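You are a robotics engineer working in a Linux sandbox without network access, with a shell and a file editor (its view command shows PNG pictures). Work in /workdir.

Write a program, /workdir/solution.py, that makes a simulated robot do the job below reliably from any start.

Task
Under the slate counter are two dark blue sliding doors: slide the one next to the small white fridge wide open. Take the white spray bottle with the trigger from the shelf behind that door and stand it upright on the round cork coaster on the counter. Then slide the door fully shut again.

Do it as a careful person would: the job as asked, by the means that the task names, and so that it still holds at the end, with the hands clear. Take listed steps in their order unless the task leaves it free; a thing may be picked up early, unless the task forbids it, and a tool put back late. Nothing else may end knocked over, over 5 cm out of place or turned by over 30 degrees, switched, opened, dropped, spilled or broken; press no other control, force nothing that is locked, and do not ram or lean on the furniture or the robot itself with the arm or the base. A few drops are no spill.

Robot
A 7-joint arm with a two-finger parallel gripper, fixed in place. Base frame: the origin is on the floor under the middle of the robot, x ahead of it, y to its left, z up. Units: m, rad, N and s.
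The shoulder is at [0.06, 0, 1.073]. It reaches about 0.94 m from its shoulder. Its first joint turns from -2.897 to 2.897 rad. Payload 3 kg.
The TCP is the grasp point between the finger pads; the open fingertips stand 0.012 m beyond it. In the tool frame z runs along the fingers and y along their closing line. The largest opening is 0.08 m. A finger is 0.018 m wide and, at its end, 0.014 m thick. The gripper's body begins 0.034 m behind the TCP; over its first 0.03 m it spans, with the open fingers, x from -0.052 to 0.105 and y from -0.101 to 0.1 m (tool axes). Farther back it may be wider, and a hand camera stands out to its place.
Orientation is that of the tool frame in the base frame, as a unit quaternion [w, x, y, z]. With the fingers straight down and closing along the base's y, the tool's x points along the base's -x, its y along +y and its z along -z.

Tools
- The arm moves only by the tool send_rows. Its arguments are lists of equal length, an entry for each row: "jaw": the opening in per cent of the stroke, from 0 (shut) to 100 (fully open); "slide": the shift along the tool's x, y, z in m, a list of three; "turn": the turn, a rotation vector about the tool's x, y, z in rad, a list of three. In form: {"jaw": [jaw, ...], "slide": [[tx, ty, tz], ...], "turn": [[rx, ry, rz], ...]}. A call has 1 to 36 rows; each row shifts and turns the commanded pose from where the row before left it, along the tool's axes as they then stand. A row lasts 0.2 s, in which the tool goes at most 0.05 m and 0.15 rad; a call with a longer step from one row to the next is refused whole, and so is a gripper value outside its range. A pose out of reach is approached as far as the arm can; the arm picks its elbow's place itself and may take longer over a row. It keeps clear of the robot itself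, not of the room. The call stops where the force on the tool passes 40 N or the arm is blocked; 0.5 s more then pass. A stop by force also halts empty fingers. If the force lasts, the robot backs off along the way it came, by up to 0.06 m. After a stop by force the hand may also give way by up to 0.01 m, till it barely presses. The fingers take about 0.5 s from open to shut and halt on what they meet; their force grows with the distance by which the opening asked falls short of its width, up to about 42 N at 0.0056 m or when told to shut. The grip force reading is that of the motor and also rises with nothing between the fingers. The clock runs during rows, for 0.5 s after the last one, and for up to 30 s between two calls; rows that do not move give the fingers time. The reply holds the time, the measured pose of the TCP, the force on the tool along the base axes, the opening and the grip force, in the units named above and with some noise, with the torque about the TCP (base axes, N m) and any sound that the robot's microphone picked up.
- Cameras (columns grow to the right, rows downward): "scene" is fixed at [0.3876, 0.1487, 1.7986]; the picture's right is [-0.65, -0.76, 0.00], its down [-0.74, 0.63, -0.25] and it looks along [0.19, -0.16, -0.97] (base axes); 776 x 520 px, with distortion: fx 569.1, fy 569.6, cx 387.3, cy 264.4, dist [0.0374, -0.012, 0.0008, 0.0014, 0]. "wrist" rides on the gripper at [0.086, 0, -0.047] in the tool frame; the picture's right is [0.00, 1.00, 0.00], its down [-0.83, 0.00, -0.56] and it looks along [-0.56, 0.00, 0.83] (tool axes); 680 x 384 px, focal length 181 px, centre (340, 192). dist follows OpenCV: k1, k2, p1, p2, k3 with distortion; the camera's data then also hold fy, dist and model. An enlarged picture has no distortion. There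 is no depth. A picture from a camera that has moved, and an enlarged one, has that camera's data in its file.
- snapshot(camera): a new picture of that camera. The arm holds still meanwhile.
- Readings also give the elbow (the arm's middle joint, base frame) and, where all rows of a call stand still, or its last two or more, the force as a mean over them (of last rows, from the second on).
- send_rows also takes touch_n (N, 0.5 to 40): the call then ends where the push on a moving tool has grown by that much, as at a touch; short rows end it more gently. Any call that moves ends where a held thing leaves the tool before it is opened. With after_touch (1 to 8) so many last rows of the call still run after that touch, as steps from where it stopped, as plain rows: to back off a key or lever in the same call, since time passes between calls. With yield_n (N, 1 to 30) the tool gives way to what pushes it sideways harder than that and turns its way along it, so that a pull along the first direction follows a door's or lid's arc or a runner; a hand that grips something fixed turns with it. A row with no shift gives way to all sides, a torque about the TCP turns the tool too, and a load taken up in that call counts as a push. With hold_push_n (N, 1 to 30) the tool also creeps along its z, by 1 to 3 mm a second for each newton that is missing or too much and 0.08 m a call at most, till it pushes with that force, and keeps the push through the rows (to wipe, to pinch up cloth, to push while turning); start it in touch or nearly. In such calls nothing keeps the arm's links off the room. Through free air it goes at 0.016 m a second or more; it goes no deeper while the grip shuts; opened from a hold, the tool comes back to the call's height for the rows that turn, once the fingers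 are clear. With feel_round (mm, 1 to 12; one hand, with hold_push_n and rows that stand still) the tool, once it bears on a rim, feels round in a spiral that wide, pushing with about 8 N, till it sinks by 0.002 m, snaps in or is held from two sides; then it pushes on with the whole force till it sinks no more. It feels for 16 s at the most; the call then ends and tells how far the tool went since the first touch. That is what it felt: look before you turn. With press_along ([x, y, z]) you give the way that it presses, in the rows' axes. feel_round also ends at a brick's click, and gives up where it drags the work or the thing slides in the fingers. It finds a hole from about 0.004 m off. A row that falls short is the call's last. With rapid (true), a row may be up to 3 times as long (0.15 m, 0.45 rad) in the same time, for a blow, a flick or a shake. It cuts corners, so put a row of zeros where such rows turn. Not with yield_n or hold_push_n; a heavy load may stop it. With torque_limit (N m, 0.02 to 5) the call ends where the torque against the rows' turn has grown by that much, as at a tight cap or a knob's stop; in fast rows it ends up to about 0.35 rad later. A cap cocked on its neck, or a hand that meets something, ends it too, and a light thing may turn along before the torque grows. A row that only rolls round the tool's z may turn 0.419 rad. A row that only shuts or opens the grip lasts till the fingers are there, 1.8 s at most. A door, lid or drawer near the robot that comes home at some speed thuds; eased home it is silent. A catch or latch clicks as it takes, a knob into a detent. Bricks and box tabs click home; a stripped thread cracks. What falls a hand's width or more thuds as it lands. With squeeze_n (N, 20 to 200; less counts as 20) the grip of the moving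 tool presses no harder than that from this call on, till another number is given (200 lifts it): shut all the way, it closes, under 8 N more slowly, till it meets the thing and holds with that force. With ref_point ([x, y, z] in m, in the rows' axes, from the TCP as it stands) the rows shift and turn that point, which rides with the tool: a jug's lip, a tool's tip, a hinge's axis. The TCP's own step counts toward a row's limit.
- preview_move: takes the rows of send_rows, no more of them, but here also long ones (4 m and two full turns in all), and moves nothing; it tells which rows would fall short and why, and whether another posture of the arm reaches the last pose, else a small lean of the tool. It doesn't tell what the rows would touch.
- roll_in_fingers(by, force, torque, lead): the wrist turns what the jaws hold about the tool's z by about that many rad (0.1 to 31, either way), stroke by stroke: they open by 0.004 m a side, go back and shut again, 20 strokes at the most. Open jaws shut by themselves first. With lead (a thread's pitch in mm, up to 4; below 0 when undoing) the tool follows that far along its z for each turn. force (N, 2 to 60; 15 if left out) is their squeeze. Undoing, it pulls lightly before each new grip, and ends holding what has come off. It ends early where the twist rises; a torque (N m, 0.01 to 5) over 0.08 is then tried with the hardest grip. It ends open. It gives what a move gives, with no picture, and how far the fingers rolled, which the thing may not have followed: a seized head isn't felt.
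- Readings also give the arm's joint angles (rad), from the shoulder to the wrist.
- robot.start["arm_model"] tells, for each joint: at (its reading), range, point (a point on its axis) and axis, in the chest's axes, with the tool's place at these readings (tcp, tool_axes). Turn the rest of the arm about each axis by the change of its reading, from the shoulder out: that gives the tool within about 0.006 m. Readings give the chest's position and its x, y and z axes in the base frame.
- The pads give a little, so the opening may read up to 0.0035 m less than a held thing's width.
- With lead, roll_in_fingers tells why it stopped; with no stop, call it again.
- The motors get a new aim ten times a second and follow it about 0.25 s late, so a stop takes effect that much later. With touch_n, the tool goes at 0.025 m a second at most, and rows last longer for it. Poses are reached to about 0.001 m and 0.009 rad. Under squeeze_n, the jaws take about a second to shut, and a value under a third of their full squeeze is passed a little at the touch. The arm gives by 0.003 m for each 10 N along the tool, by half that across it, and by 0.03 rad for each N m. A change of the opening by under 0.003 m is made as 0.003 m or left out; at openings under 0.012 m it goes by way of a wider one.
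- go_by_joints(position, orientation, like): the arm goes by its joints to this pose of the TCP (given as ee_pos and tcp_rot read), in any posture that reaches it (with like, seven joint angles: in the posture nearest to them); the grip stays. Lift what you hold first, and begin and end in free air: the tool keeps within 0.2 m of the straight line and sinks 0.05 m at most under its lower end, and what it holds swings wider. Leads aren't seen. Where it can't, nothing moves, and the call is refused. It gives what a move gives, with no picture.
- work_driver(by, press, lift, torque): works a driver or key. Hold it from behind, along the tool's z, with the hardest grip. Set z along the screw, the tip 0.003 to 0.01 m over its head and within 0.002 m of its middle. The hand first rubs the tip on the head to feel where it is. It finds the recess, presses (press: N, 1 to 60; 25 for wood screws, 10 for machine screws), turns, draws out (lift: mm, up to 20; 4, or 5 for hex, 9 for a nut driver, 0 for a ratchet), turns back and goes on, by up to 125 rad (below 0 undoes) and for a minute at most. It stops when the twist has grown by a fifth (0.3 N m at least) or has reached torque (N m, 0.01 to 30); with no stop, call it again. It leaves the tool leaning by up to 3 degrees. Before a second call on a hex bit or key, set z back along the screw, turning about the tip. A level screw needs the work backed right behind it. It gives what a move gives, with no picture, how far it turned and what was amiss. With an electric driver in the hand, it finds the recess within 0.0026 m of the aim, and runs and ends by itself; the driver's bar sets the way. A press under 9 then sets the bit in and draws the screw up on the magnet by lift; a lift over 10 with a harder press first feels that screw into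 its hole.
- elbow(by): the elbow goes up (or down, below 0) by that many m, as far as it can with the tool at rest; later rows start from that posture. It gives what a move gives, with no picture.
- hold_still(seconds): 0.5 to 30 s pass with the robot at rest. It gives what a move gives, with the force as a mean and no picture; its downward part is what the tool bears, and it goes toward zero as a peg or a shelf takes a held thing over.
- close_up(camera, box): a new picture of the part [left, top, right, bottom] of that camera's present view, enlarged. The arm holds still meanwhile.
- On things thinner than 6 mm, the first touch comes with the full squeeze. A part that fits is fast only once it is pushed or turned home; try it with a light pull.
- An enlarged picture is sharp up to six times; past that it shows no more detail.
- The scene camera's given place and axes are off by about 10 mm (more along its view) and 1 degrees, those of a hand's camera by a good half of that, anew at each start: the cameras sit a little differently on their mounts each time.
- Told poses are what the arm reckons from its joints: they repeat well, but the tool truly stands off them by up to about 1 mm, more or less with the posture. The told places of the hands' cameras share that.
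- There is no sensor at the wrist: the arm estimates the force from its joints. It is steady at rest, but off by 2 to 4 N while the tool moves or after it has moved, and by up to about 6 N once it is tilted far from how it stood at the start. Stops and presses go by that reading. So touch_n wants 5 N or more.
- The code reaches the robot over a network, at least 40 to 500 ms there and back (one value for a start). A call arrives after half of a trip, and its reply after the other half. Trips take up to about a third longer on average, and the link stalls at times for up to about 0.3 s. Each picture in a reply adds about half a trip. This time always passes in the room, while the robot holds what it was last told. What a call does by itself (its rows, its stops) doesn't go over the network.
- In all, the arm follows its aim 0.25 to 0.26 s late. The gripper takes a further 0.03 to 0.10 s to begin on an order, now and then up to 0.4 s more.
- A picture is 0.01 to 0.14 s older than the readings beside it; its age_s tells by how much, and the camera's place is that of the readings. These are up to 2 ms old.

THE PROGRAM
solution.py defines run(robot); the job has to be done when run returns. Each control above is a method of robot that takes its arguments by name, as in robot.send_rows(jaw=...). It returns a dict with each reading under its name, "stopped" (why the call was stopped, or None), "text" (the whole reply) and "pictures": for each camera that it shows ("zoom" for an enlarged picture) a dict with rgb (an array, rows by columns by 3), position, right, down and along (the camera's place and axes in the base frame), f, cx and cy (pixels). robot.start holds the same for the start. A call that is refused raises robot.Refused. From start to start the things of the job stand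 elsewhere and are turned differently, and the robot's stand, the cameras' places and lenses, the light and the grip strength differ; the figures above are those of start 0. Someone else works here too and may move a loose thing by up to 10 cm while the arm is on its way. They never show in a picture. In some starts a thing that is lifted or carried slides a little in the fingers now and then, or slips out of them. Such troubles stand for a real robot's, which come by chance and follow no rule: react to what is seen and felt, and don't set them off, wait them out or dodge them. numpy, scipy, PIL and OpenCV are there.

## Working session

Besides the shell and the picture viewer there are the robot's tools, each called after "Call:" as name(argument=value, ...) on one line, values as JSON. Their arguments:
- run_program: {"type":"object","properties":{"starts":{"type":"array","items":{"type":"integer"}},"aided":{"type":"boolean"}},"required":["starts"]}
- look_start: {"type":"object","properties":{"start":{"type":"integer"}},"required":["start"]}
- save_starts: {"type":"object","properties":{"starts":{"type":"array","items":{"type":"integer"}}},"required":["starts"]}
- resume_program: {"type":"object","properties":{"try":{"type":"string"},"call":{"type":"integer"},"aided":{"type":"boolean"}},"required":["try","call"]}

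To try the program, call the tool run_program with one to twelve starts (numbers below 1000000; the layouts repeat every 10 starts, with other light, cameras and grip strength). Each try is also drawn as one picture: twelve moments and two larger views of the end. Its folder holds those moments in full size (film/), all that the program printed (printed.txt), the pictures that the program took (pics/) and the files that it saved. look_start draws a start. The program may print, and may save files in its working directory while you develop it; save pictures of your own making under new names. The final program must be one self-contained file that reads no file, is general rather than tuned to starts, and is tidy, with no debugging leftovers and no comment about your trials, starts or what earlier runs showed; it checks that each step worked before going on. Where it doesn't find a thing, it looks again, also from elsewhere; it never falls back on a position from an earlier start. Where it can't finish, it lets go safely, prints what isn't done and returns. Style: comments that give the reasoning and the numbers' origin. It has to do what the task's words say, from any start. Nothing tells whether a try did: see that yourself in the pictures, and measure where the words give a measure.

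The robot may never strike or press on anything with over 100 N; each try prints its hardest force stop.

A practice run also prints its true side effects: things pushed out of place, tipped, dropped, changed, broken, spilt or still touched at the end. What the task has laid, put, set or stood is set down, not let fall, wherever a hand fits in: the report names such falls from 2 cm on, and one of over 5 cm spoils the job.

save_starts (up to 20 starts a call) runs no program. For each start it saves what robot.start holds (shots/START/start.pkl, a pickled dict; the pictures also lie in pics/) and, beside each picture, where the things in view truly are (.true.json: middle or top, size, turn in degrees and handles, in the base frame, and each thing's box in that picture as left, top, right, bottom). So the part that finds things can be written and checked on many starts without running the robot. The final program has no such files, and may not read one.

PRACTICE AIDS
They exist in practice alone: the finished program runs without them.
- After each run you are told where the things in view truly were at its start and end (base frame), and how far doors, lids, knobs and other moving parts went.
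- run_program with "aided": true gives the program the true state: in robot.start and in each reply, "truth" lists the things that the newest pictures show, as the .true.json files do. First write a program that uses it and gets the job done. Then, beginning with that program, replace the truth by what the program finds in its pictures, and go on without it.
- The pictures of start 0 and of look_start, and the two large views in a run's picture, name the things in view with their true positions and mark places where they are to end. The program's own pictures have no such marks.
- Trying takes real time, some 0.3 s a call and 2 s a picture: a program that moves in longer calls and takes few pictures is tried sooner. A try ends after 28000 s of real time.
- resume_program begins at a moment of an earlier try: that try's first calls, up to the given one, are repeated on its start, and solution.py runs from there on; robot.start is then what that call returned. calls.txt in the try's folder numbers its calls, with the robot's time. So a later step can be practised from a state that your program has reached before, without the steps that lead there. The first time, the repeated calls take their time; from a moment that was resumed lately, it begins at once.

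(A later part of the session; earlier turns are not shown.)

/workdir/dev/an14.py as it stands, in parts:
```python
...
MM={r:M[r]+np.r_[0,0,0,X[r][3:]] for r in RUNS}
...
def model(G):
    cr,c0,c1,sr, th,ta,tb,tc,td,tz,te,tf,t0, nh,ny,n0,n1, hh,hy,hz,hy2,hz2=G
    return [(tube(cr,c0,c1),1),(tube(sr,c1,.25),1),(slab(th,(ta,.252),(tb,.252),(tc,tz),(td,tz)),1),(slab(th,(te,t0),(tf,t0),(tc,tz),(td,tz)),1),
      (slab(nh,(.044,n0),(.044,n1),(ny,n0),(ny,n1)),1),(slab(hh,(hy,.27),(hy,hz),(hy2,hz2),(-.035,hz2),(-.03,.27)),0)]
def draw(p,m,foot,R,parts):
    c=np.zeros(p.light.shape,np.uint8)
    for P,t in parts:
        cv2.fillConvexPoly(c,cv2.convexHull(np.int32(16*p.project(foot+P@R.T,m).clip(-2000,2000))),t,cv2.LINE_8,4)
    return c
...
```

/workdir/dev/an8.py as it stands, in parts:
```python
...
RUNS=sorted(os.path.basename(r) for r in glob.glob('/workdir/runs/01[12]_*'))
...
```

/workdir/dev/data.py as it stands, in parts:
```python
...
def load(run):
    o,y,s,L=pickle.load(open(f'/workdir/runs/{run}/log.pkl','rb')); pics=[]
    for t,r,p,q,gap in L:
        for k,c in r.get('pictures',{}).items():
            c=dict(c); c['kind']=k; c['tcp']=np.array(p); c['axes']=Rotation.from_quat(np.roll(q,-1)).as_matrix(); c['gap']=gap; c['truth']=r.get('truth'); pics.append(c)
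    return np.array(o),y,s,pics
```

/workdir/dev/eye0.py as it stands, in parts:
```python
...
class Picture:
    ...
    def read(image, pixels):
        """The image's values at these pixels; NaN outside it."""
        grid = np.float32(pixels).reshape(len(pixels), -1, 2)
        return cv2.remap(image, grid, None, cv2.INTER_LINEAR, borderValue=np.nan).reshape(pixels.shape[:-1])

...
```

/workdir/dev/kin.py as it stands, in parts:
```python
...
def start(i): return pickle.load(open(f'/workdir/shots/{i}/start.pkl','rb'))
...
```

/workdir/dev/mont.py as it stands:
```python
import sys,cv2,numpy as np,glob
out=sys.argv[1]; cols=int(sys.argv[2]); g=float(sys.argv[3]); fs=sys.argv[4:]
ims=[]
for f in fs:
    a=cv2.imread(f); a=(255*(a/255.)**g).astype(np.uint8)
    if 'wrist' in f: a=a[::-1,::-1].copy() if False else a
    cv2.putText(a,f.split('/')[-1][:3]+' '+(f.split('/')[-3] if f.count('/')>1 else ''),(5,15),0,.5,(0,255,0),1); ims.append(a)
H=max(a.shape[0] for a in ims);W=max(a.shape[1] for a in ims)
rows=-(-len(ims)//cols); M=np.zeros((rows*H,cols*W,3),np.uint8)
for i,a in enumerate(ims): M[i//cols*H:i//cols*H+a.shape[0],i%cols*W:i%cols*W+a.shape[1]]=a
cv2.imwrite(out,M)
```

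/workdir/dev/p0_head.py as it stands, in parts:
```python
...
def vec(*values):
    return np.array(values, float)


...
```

View /workdir/dev/m.png

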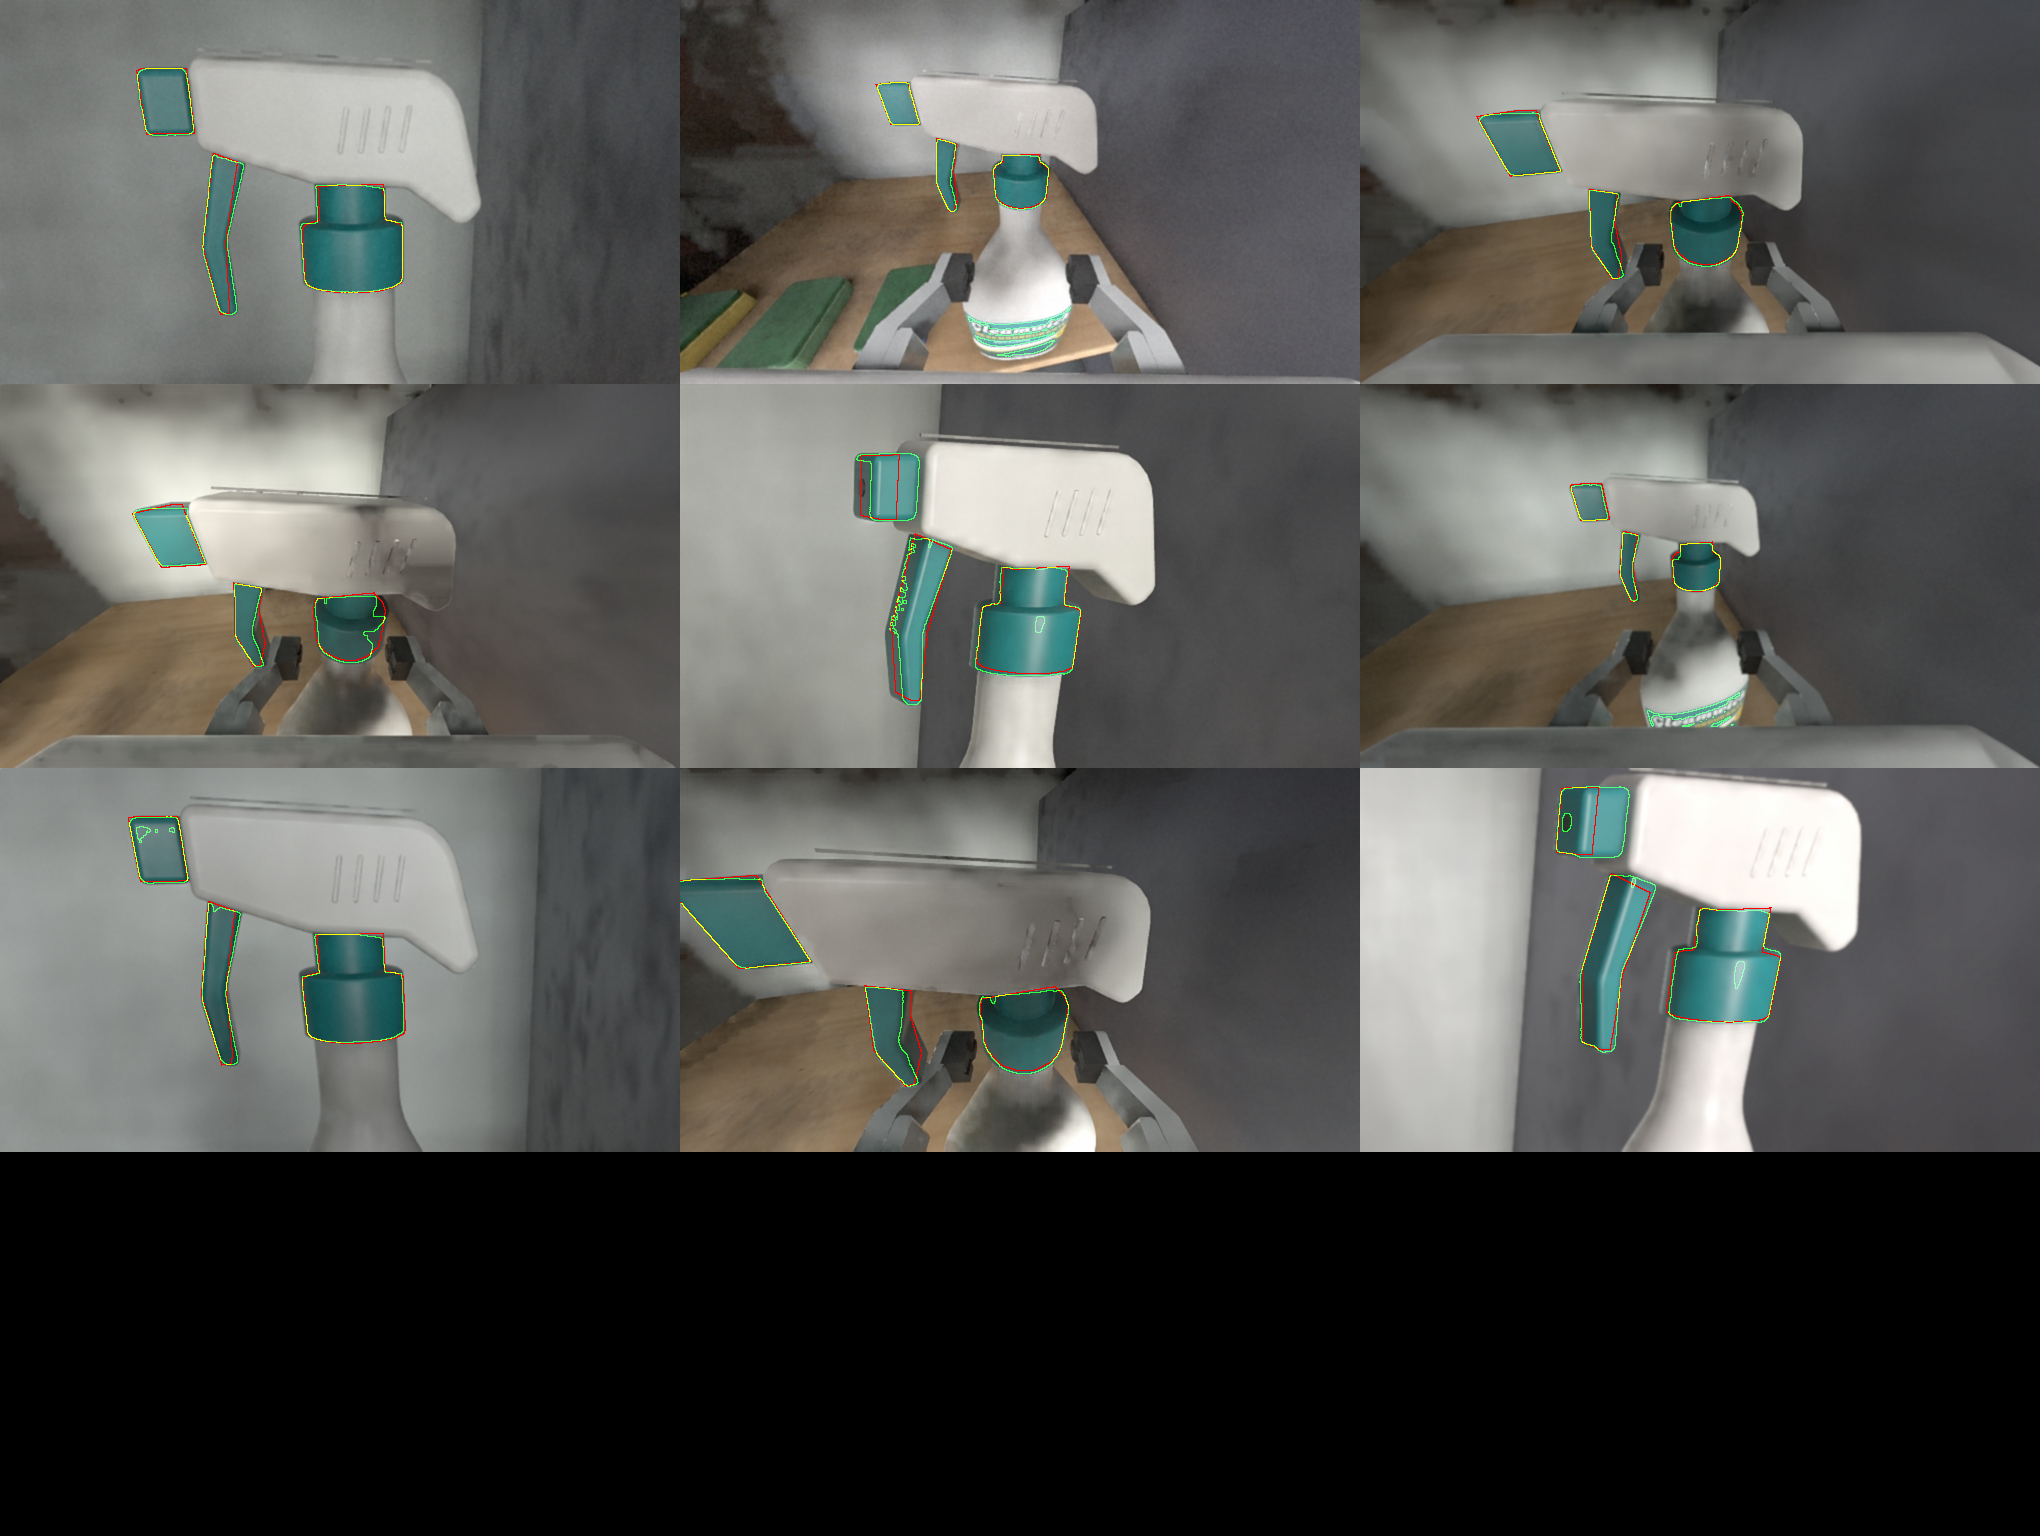

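```bash
cd /workdir; cat > dev/an15.py <<'E'
exec(open('/workdir/dev/an14.py').read().split("\nif __name__")[0])
G=pickle.load(open('/workdir/dev/G.pkl','rb'))
for r in RUNS:
    ins=[];outs=[]
    for (rr,p,foot,R,k,w) in V:
        if rr!=r: continue
        c=draw(p,MM[r],foot+R@vec(.001,-.0012,0),R,model(G)); R_,g,b=np.moveaxis(p.rgb,2,0); t=(np.minimum(g,b)-R_)/(g+12)
        ins+=list(t[cv2.erode(c,None,iterations=3)>0]); outs+=list(t[(cv2.dilate(c,None,iterations=25)-cv2.dilate(c,None,iterations=8))>0])
    print(r,np.round(np.percentile(ins,[2,10,50]),2),np.round(np.percentile(outs,[10,50,90,98]),2))
import kin
# cast over all saved starts, on the dark slate
print([round(float(np.median((np.minimum(a[...,1],a[...,2])-a[...,0])/(a[...,1]+12))),2) for a in (np.float32(kin.start(i)['pictures']['wrist']['rgb']) for i in range(40))])
E
time python dev/an15.py
```

```text
011_start0 [0.06 0.34 0.49] [-0.46 -0.03  0.01  0.03]
011_start3 [-0.01  0.33  0.54] [-0.47 -0.04  0.01  0.05]Traceback (most recent call last):
  File "/workdir/dev/an15.py", line 9, in <module>
    print(r,np.round(np.percentile(ins,[2,10,50]),2),np.round(np.percentile(outs,[10,50,90,98]),2))
                     ~~~~~~~~~~~~~^^^^^^^^^^^^^^^
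    return _quantile_unchecked(
        a, q, axis, out, overwrite_input, method, keepdims, weights)
    return _ureduce(a,
                    func=_quantile_ureduce_func,
    ...<5 lines>...
                    overwrite_input=overwrite_input,
                    method=method)
    r = func(a, **kwargs)
    result = _quantile(arr,
                       quantiles=q,
    ...<2 lines>...
                       out=out,
                       weights=wgt)
    slices_having_nans = np.isnan(arr[-1, ...])
                                  ~~~^^^^^^^^^
IndexError: index -1 is out of bounds for axis 0 with size 0

real	0m1.133s
user	0m1.021s
sys	0m0.286s
```

```bash
cd /workdir; sed -i 's/^    print(r,np.round/    if ins: print(r,np.round/' dev/an15.py; python dev/an15.py
```

```text
011_start0 [0.06 0.34 0.49] [-0.46 -0.03  0.01  0.03]
011_start3 [-0.01  0.33  0.54] [-0.47 -0.04  0.01  0.05]
012_start10 [0.24 0.33 0.53] [-0.45 -0.03  0.02  0.03]
012_start13 [-0.06  0.27  0.49] [-0.07 -0.02  0.02  0.51]
012_start16 [0.1  0.21 0.45] [-0.48 -0.08 -0.04 -0.01]
012_start2 [0.01 0.26 0.48] [-0.47 -0.06 -0.03  0.  ]
012_start22 [0.02 0.22 0.46] [-0.5  -0.07 -0.03  0.  ]
012_start4 [0.   0.25 0.42] [-0.42 -0.02  0.04  0.09]
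012_start5 [-0.03 -0.01  0.47] [-0.04  0.01  0.03  0.51]
012_start6 [-0.02  0.21  0.47] [-0.39  0.    0.03  0.05]
012_start7 [0.02 0.28 0.45] [-0.47 -0.05  0.01  0.03]
012_start8 [-0.04  0.16  0.48] [-0.46 -0.03  0.01  0.04]
012_start9 [0.17 0.28 0.54] [-0.49 -0.05 -0.01  0.01]
[-0.02, -0.06, -0.08, -0.02, -0.01, -0.01, 0.01, -0.05, -0.0, -0.05, -0.03, -0.04, 0.01, -0.03, -0.04, -0.14, -0.08, -0.03, -0.01, -0.07, -0.03, 0.05, -0.09, -0.07, 0.03, 0.06, -0.07, -0.03, -0.03, 0.0, -0.06, 0.05, -0.13, -0.08, 0.03, 0.01, -0.02, -0.02, -0.04, -0.03]
```

```bash
cd /workdir; for r in 011_start3 012_start5 012_start13; do echo == $r; awk '/gap 0.03[12]/{f=1} f' runs/$r/trace.txt | sed 's/ q \[[^]]*\]//' | cut -c1-170 | head -52 | tail -42; done
```

```text
== 011_start3
47 close_up
48 go_by_j 61.8 [0.1763 0.193  0.6943] F [ 4.3  0.2 -1.6] gap 0.0319 cl 0.026 sl 0.15 off 0.00  
49 send_ro 62.7 [0.1808 0.1918 0.6958] F [ 3.3 -0.1 -1.8] gap 0.0319 cl 0.027 sl 0.16 {'touch_n': 8}  
50 snapshot
   BOTTLE [0.212 0.132 0.575] 0.0 0 [0.44, 0.71]
51 send_ro 64.7 [0.205  0.1868 0.7001] F [ 3.1 -1.2 -3.4] gap 0.0319 cl 0.019 sl 0.06 {'touch_n': 8}  
52 send_ro 67.1 [0.2058 0.1873 0.6992] F [ 5.6 -1.8 -2.3] gap 0.0161 cl 0.019 sl 0.05 {}  
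53 snapshot
   BOTTLE [0.226 0.132 0.577] -7.0 9 [0.438, 0.715]
54 go_by_j 68.1 [0.2053 0.1876 0.7031] F [ 3.7 -0.8 -9.9] gap 0.0161 cl 0.013 sl 0.08 off 0.03  
55 go_by_j 69.8 [0.153  0.1983 0.7061] F [  3.2  -1.1 -10. ] gap 0.0161 cl 0.028 sl 0.23 off 0.01  
56 go_by_j 71.0 [0.1352 0.2027 0.7059] F [  3.3  -0.6 -10.1] gap 0.0161 cl 0.040 sl 0.25 off 0.00  
57 go_by_j 72.0 [0.1353 0.2017 0.7064] F [  3.4  -1.  -10. ] gap 0.0161 cl 0.019 sl 0.24 off 0.02  
58 send_ro 73.8 [0.1354 0.2024 0.7008] F [ 3.3  1.2 -6.2] gap 0.0161 cl 0.022 sl 0.24 {'touch_n': 5} stopped in row 6: the force on the tool changed by as much as was ask
59 snapshot
   BOTTLE [0.142 0.149 0.576] -8.0 3 [0.439, 0.714]
60 send_ro 75.5 [0.1361 0.2018 0.7023] F [3.6 2.3 1.1] gap 0.0316 cl 0.020 sl 0.24 {}  
61 send_ro 78.1 [0.1059 0.2071 0.6985] F [ 3.1 -0.6 -0.9] gap 0.0319 cl 0.047 sl 0.25 {}  
62 go_by_j 79.1 [0.0865 0.2104 0.6988] F [ 3.4 -1.6 -3.1] gap 0.0319 cl 0.065 sl 0.27 off 0.02  
63 go_by_j 80.3 [0.0372 0.2193 0.696 ] F [ 3.   0.  -2.4] gap 0.0319 cl 0.113 sl 0.32 off 0.01  
64 go_by_j 82.1 [0.0081 0.2595 0.6623] F [ 2.5 -1.8 -1.4] gap 0.0319 cl 0.138 sl 0.26 off 0.02  
65 go_by_j 83.7 [-0.0215  0.2918  0.6359] F [ 3.  -1.2 -3. ] gap 0.0319 cl 0.130 sl 0.17 off 0.00  
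66 go_by_j 84.7 [-0.0298  0.2995  0.63  ] F [ 2.8 -0.1 -2. ] gap 0.0319 cl 0.132 sl 0.15 off 0.00  
67 snapshot
   BOTTLE [0.147 0.152 0.575] -4.0 0 [0.44, 0.71]
68 go_by_j 86.3 [-0.0292  0.1395  0.6298] F [ 2.7  0.8 -1.7] gap 0.0319 cl 0.147 sl 0.31 off 0.00  
69 snapshot
   BOTTLE [0.147 0.152 0.575] -4.0 0 [0.44, 0.71]
70 close_up
71 send_ro 89.8 [-0.0301  0.1402  0.6298] F [ 3.4  0.7 -1.9] gap 0.0499 cl 0.147 sl 0.31 {}  
72 go_by_j 90.8 [0.0198 0.1715 0.6267] F [ 1.8 -0.7 -2.9] gap 0.0499 cl 0.139 sl 0.25 off 0.01  
73 snapshot
   BOTTLE [0.147 0.152 0.575] -4.0 0 [0.44, 0.71]
74 go_by_j 92.1 [0.0651 0.1638 0.6273] F [ 2.9 -1.  -1.1] gap 0.0499 cl 0.111 sl 0.23 off 0.01  
75 go_by_j 93.1 [0.0878 0.1603 0.6268] F [ 2.2 -0.9 -2.5] gap 0.0499 cl 0.094 sl 0.20 off 0.01  
76 go_by_j 94.0 [0.1022 0.1575 0.6265] F [ 3.2  0.7 -2.4] gap 0.0499 cl 0.085 sl 0.19 off 0.01  
77 snapshot
   BOTTLE [0.147 0.152 0.575] -4.0 0 [0.44, 0.71]
78 close_up
79 go_by_j 95.3 [0.1179 0.1546 0.6272] F [ 3.2  0.  -1.7] gap 0.0499 cl 0.075 sl 0.16 off 0.02  
80 send_ro 97.1 [0.1462 0.1493 0.627 ] F [ 2.4  0.1 -1.9] gap 0.0499 cl 0.062 sl 0.08 {'touch_n': 8}  
81 snapshot
== 012_start5
69 go_by_j 102.5 [0.1336 0.1725 0.6868] F [ 0.3 -2.4 -1.9] gap 0.032 cl 0.064 sl 0.16 off 0.00  
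70 go_by_j 103.5 [0.1481 0.1725 0.69  ] F [-0.9  0.3 -1. ] gap 0.032 cl 0.055 sl 0.17 off 0.00  
71 snapshot
72 close_up
73 go_by_j 105.2 [0.1627 0.173  0.6932] F [-1.8 -2.  -0.8] gap 0.032 cl 0.046 sl 0.15 off 0.00  
74 send_ro 106.4 [0.1672 0.1723 0.6947] F [ 0.  -1.1 -1.7] gap 0.032 cl 0.043 sl 0.14 {'touch_n': 8}  
75 snapshot
76 send_ro 108.6 [0.1924 0.1724 0.701 ] F [-0.2  1.  -3.7] gap 0.032 cl 0.027 sl 0.09 {'touch_n': 8}  
77 send_ro 111.2 [0.1938 0.1716 0.7015] F [-0.5 -1.1 -2.8] gap 0.0187 cl 0.025 sl 0.09 {}  
        BOTTLE [0.198 0.122 0.576] yaw -2.0 tilt 3 [0.439, 0.714] rel [ 0.0042 -0.0496 -0.1255]
78 snapshot
        BOTTLE [0.197 0.122 0.576] yaw -2.0 tilt 3 [0.439, 0.714] rel [ 0.0032 -0.0496 -0.1255]
79 go_by_j 112.5 [0.1925 0.1724 0.7057] F [ 0.4 -1.  -8.2] gap 0.0177 cl 0.024 sl 0.11 off 0.03  
        BOTTLE [0.204 0.129 0.579] yaw -8.0 tilt 9 [0.437, 0.721] rel [ 0.0115 -0.0434 -0.1267]
80 go_by_j 113.8 [0.1639 0.1872 0.7062] F [  0.3  -2.  -10.4] gap 0.0166 cl 0.033 sl 0.19 off 0.01  
        BOTTLE [0.184 0.143 0.58 ] yaw -10.0 tilt 13 [0.437, 0.724] rel [ 0.0201 -0.0442 -0.1262]
81 go_by_j 115.0 [0.1354 0.2023 0.7071] F [  0.9  -0.9 -10.3] gap 0.0169 cl 0.049 sl 0.23 off 0.01  
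        BOTTLE [0.154 0.162 0.58 ] yaw -12.0 tilt 14 [0.436, 0.724] rel [ 0.0186 -0.0403 -0.1271]
82 go_by_j 116.2 [0.1359 0.2016 0.7066] F [-0.5  0.1 -8.2] gap 0.0169 cl 0.017 sl 0.28 off 0.02  
        BOTTLE [0.134 0.16  0.579] yaw -13.0 tilt 6 [0.438, 0.719] rel [-0.0019 -0.0416 -0.1276]
83 send_ro 117.6 [0.1362 0.2021 0.7064] F [-0.4 -0.1 -5.8] gap 0.0169 cl 0.016 sl 0.28 {'touch_n': 5} stopped in row 3: the force on the tool changed by as much as was as
        BOTTLE [0.135 0.16  0.578] yaw -13.0 tilt 6 [0.438, 0.719] rel [-0.0012 -0.0421 -0.1284]
84 snapshot
85 send_ro 119.6 [0.1366 0.2024 0.7085] F [-0.3  0.6  1.8] gap 0.0312 cl 0.015 sl 0.28 {}  
        BOTTLE [0.136 0.16  0.578] yaw -13.0 tilt 5 [0.438, 0.718] rel [-0.0006 -0.0424 -0.1305]
86 send_ro 121.8 [0.1061 0.2025 0.7065] F [0.4 1.1 0.8] gap 0.0312 cl 0.042 sl 0.29 {}  
        BOTTLE [0.12  0.16  0.579] yaw -7.0 tilt 9 [0.436, 0.721] rel [ 0.0139 -0.0425 -0.1275]
87 go_by_j 122.8 [0.0859 0.2022 0.701 ] F [-0.1  0.4 -0.7] gap 0.0312 cl 0.062 sl 0.32 off 0.02  
        BOTTLE [0.108 0.159 0.579] yaw -4.0 tilt 13 [0.435, 0.722] rel [ 0.0221 -0.0432 -0.122 ]
88 go_by_j 124.8 [0.0353 0.2029 0.6963] F [-1.9 -0.3  1.1] gap 0.0317 cl 0.111 sl 0.35 off 0.03  
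        BOTTLE [0.072 0.163 0.571] yaw 39.0 tilt 14 [0.429, 0.714] rel [ 0.0367 -0.0399 -0.1253]
89 go_by_j 126.7 [0.0099 0.2475 0.6645] F [-3.4 -0.5 -0.6] gap 0.0317 cl 0.139 sl 0.28 off 0.01  
        BOTTLE [-0.048  0.172  0.41 ] yaw -81.0 tilt 66 [0.304, 0.516] rel [-0.0579 -0.0755 -0.2545]
90 go_by_j 128.6 [-0.0215  0.2903  0.6364] F [-0.4 -1.3 -2.1] gap 0.0317 cl 0.133 sl 0.18 off 0.00  ['heard: thud']
        BOTTLE [-0.325  0.17   0.027] yaw 169.0 tilt 91 [-0.005, 0.059] rel [-0.3035 -0.1203 -0.6094]
91 go_by_j 129.7 [-0.0299  0.3003  0.6303] F [ 0.6  0.  -0.6] gap 0.0317 cl 0.134 sl 0.15 off 0.00  
        BOTTLE [-0.325  0.169  0.027] yaw 169.0 tilt 91 [-0.005, 0.06] rel [-0.2951 -0.1313 -0.6033]
92 snapshot
93 close_up
94 go_by_j 131.7 [-0.0301  0.1395  0.6301] F [ 0.3 -0.7 -2.8] gap 0.0317 cl 0.145 sl 0.29 off 0.00  
95 snapshot
96 close_up
== 012_start13
49 go_by_j 60.8 [0.1757 0.1925 0.6947] F [ 0.1 -2.7  0. ] gap 0.032 cl 0.027 sl 0.15 off 0.00  
50 send_ro 61.9 [0.1817 0.1926 0.6952] F [-0.4 -3.1  0.3] gap 0.032 cl 0.026 sl 0.15 {'touch_n': 8}  
51 snapshot
52 send_ro 63.7 [0.2047 0.1881 0.7001] F [-0.2 -1.9 -0.3] gap 0.032 cl 0.020 sl 0.06 {'touch_n': 8}  
53 send_ro 66.0 [0.2052 0.1875 0.6994] F [-1.2 -1.7 -0.5] gap 0.0175 cl 0.019 sl 0.06 {}  
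        BOTTLE [0.212 0.133 0.575] yaw -1.0 tilt 1 [0.44, 0.711] rel [ 0.0068 -0.0545 -0.1244]
54 snapshot
55 go_by_j 67.1 [0.2053 0.1879 0.7038] F [-0.1 -2.8 -6.5] gap 0.0165 cl 0.014 sl 0.07 off 0.02  
        BOTTLE [0.223 0.139 0.578] yaw -8.0 tilt 9 [0.437, 0.719] rel [ 0.0177 -0.0489 -0.1258]
56 go_by_j 68.7 [0.153  0.1981 0.7052] F [-0.2 -1.7 -7.9] gap 0.0165 cl 0.027 sl 0.22 off 0.01  
        BOTTLE [0.173 0.148 0.58 ] yaw -9.0 tilt 10 [0.439, 0.721] rel [ 0.02   -0.0501 -0.1252]
57 go_by_j 69.7 [0.1353 0.2021 0.7064] F [-0.3 -2.2 -8.1] gap 0.0165 cl 0.038 sl 0.25 off 0.01  
        BOTTLE [0.154 0.152 0.581] yaw -9.0 tilt 10 [0.44, 0.723] rel [ 0.0187 -0.0501 -0.1254]
58 go_by_j 70.8 [0.1355 0.2018 0.7065] F [-1.1 -1.6 -7.6] gap 0.0165 cl 0.019 sl 0.24 off 0.02  
        BOTTLE [0.141 0.153 0.579] yaw -9.0 tilt 5 [0.44, 0.719] rel [ 0.0055 -0.0488 -0.1275]
59 send_ro 72.2 [0.1358 0.2016 0.7043] F [-0.6 -1.  -4.8] gap 0.0165 cl 0.019 sl 0.25 {'touch_n': 5} stopped in row 4: the force on the tool changed by as much as was ask
        BOTTLE [0.142 0.153 0.577] yaw -9.0 tilt 4 [0.438, 0.717] rel [ 0.0062 -0.0486 -0.1273]
60 snapshot
61 send_ro 74.0 [0.1372 0.2017 0.7069] F [ 0.2 -0.1  2.8] gap 0.032 cl 0.018 sl 0.25 {}  
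        BOTTLE [0.143 0.155 0.577] yaw -9.0 tilt 3 [0.439, 0.715] rel [ 0.0058 -0.0467 -0.1299]
62 send_ro 75.8 [0.1066 0.207  0.7038] F [ 0.5 -0.1  2.9] gap 0.032 cl 0.045 sl 0.25 {}  
        BOTTLE [0.126 0.157 0.577] yaw -9.0 tilt 10 [0.437, 0.718] rel [ 0.0194 -0.05   -0.1268]
63 go_by_j 77.5 [0.0859 0.2105 0.6992] F [-0.2  0.4  1.8] gap 0.032 cl 0.067 sl 0.28 off 0.03  
        BOTTLE [0.113 0.159 0.577] yaw -9.0 tilt 15 [0.436, 0.717] rel [ 0.0271 -0.0515 -0.1222]
64 go_by_j 79.3 [0.037  0.2195 0.6955] F [-0.6 -2.5 -1. ] gap 0.0325 cl 0.113 sl 0.33 off 0.01  
        BOTTLE [0.075 0.165 0.568] yaw -10.0 tilt 32 [0.435, 0.701] rel [ 0.038  -0.0545 -0.1275]
65 go_by_j 81.1 [0.0085 0.2593 0.6622] F [-3.7 -1.4  0.8] gap 0.0325 cl 0.138 sl 0.25 off 0.02  
        BOTTLE [0.055 0.19  0.55 ] yaw -29.0 tilt 49 [0.431, 0.668] rel [ 0.0465 -0.0693 -0.1122]
66 go_by_j 82.7 [-0.0211  0.2916  0.6361] F [ 0.9 -2.  -2.3] gap 0.0325 cl 0.130 sl 0.17 off 0.00  ['heard: thud, thud']
        BOTTLE [-0.262  0.388  0.029] yaw 142.0 tilt 93 [-0.009, 0.066] rel [-0.2409  0.0964 -0.6071]
67 go_by_j 83.7 [-0.0293  0.3002  0.6305] F [ 0.6 -2.1 -1.3] gap 0.0325 cl 0.132 sl 0.15 off 0.00  
        BOTTLE [-0.264  0.388  0.027] yaw 142.0 tilt 91 [-0.005, 0.06] rel [-0.2347  0.0878 -0.6035]
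68 snapshot
69 close_up
70 go_by_j 85.3 [-0.0298  0.1398  0.63  ] F [ 0.2 -2.5 -0.4] gap 0.0325 cl 0.146 sl 0.31 off 0.00  
71 snapshot
72 close_up
73 send_ro 90.3 [-0.0298  0.14    0.63  ] F [ 0.  -2.4 -0.5] gap 0.0325 cl 0.146 sl 0.31 {}  
74 send_ro 92.9 [-0.1282  0.1575  0.6308] F [-0.1 -1.5  0.6] gap 0.0325 cl 0.111 sl 0.39 {}  
75 go_by_j 94.9 [-0.0305  0.2988  0.63  ] F [-0.5 -2.3 -0.6] gap 0.0325 cl 0.142 sl 0.22 off 0.01  
76 snapshot
77 close_up
```

```bash
cd /workdir; python dev/mont.py dev/m.png 3 0.8 runs/012_start5/pics/{089_wrist,093_wrist,097_wrist,104_wrist,114_wrist}.png runs/012_start5/film/*0[56]*.png 2>/dev/null || python dev/mont.py dev/m.png 3 0.8 runs/012_start5/pics/{089_wrist,093_wrist,097_wrist,104_wrist,114_wrist}.png; ls runs/012_start5/film
```

```text
00_0s.png
01_12s.png
02_29s.png
03_40s.png
04_58s.png
05_70s.png
06_86s.png
07_97s.png
08_115s.png
09_129s.png
10_155s.png
11_174s.png
```

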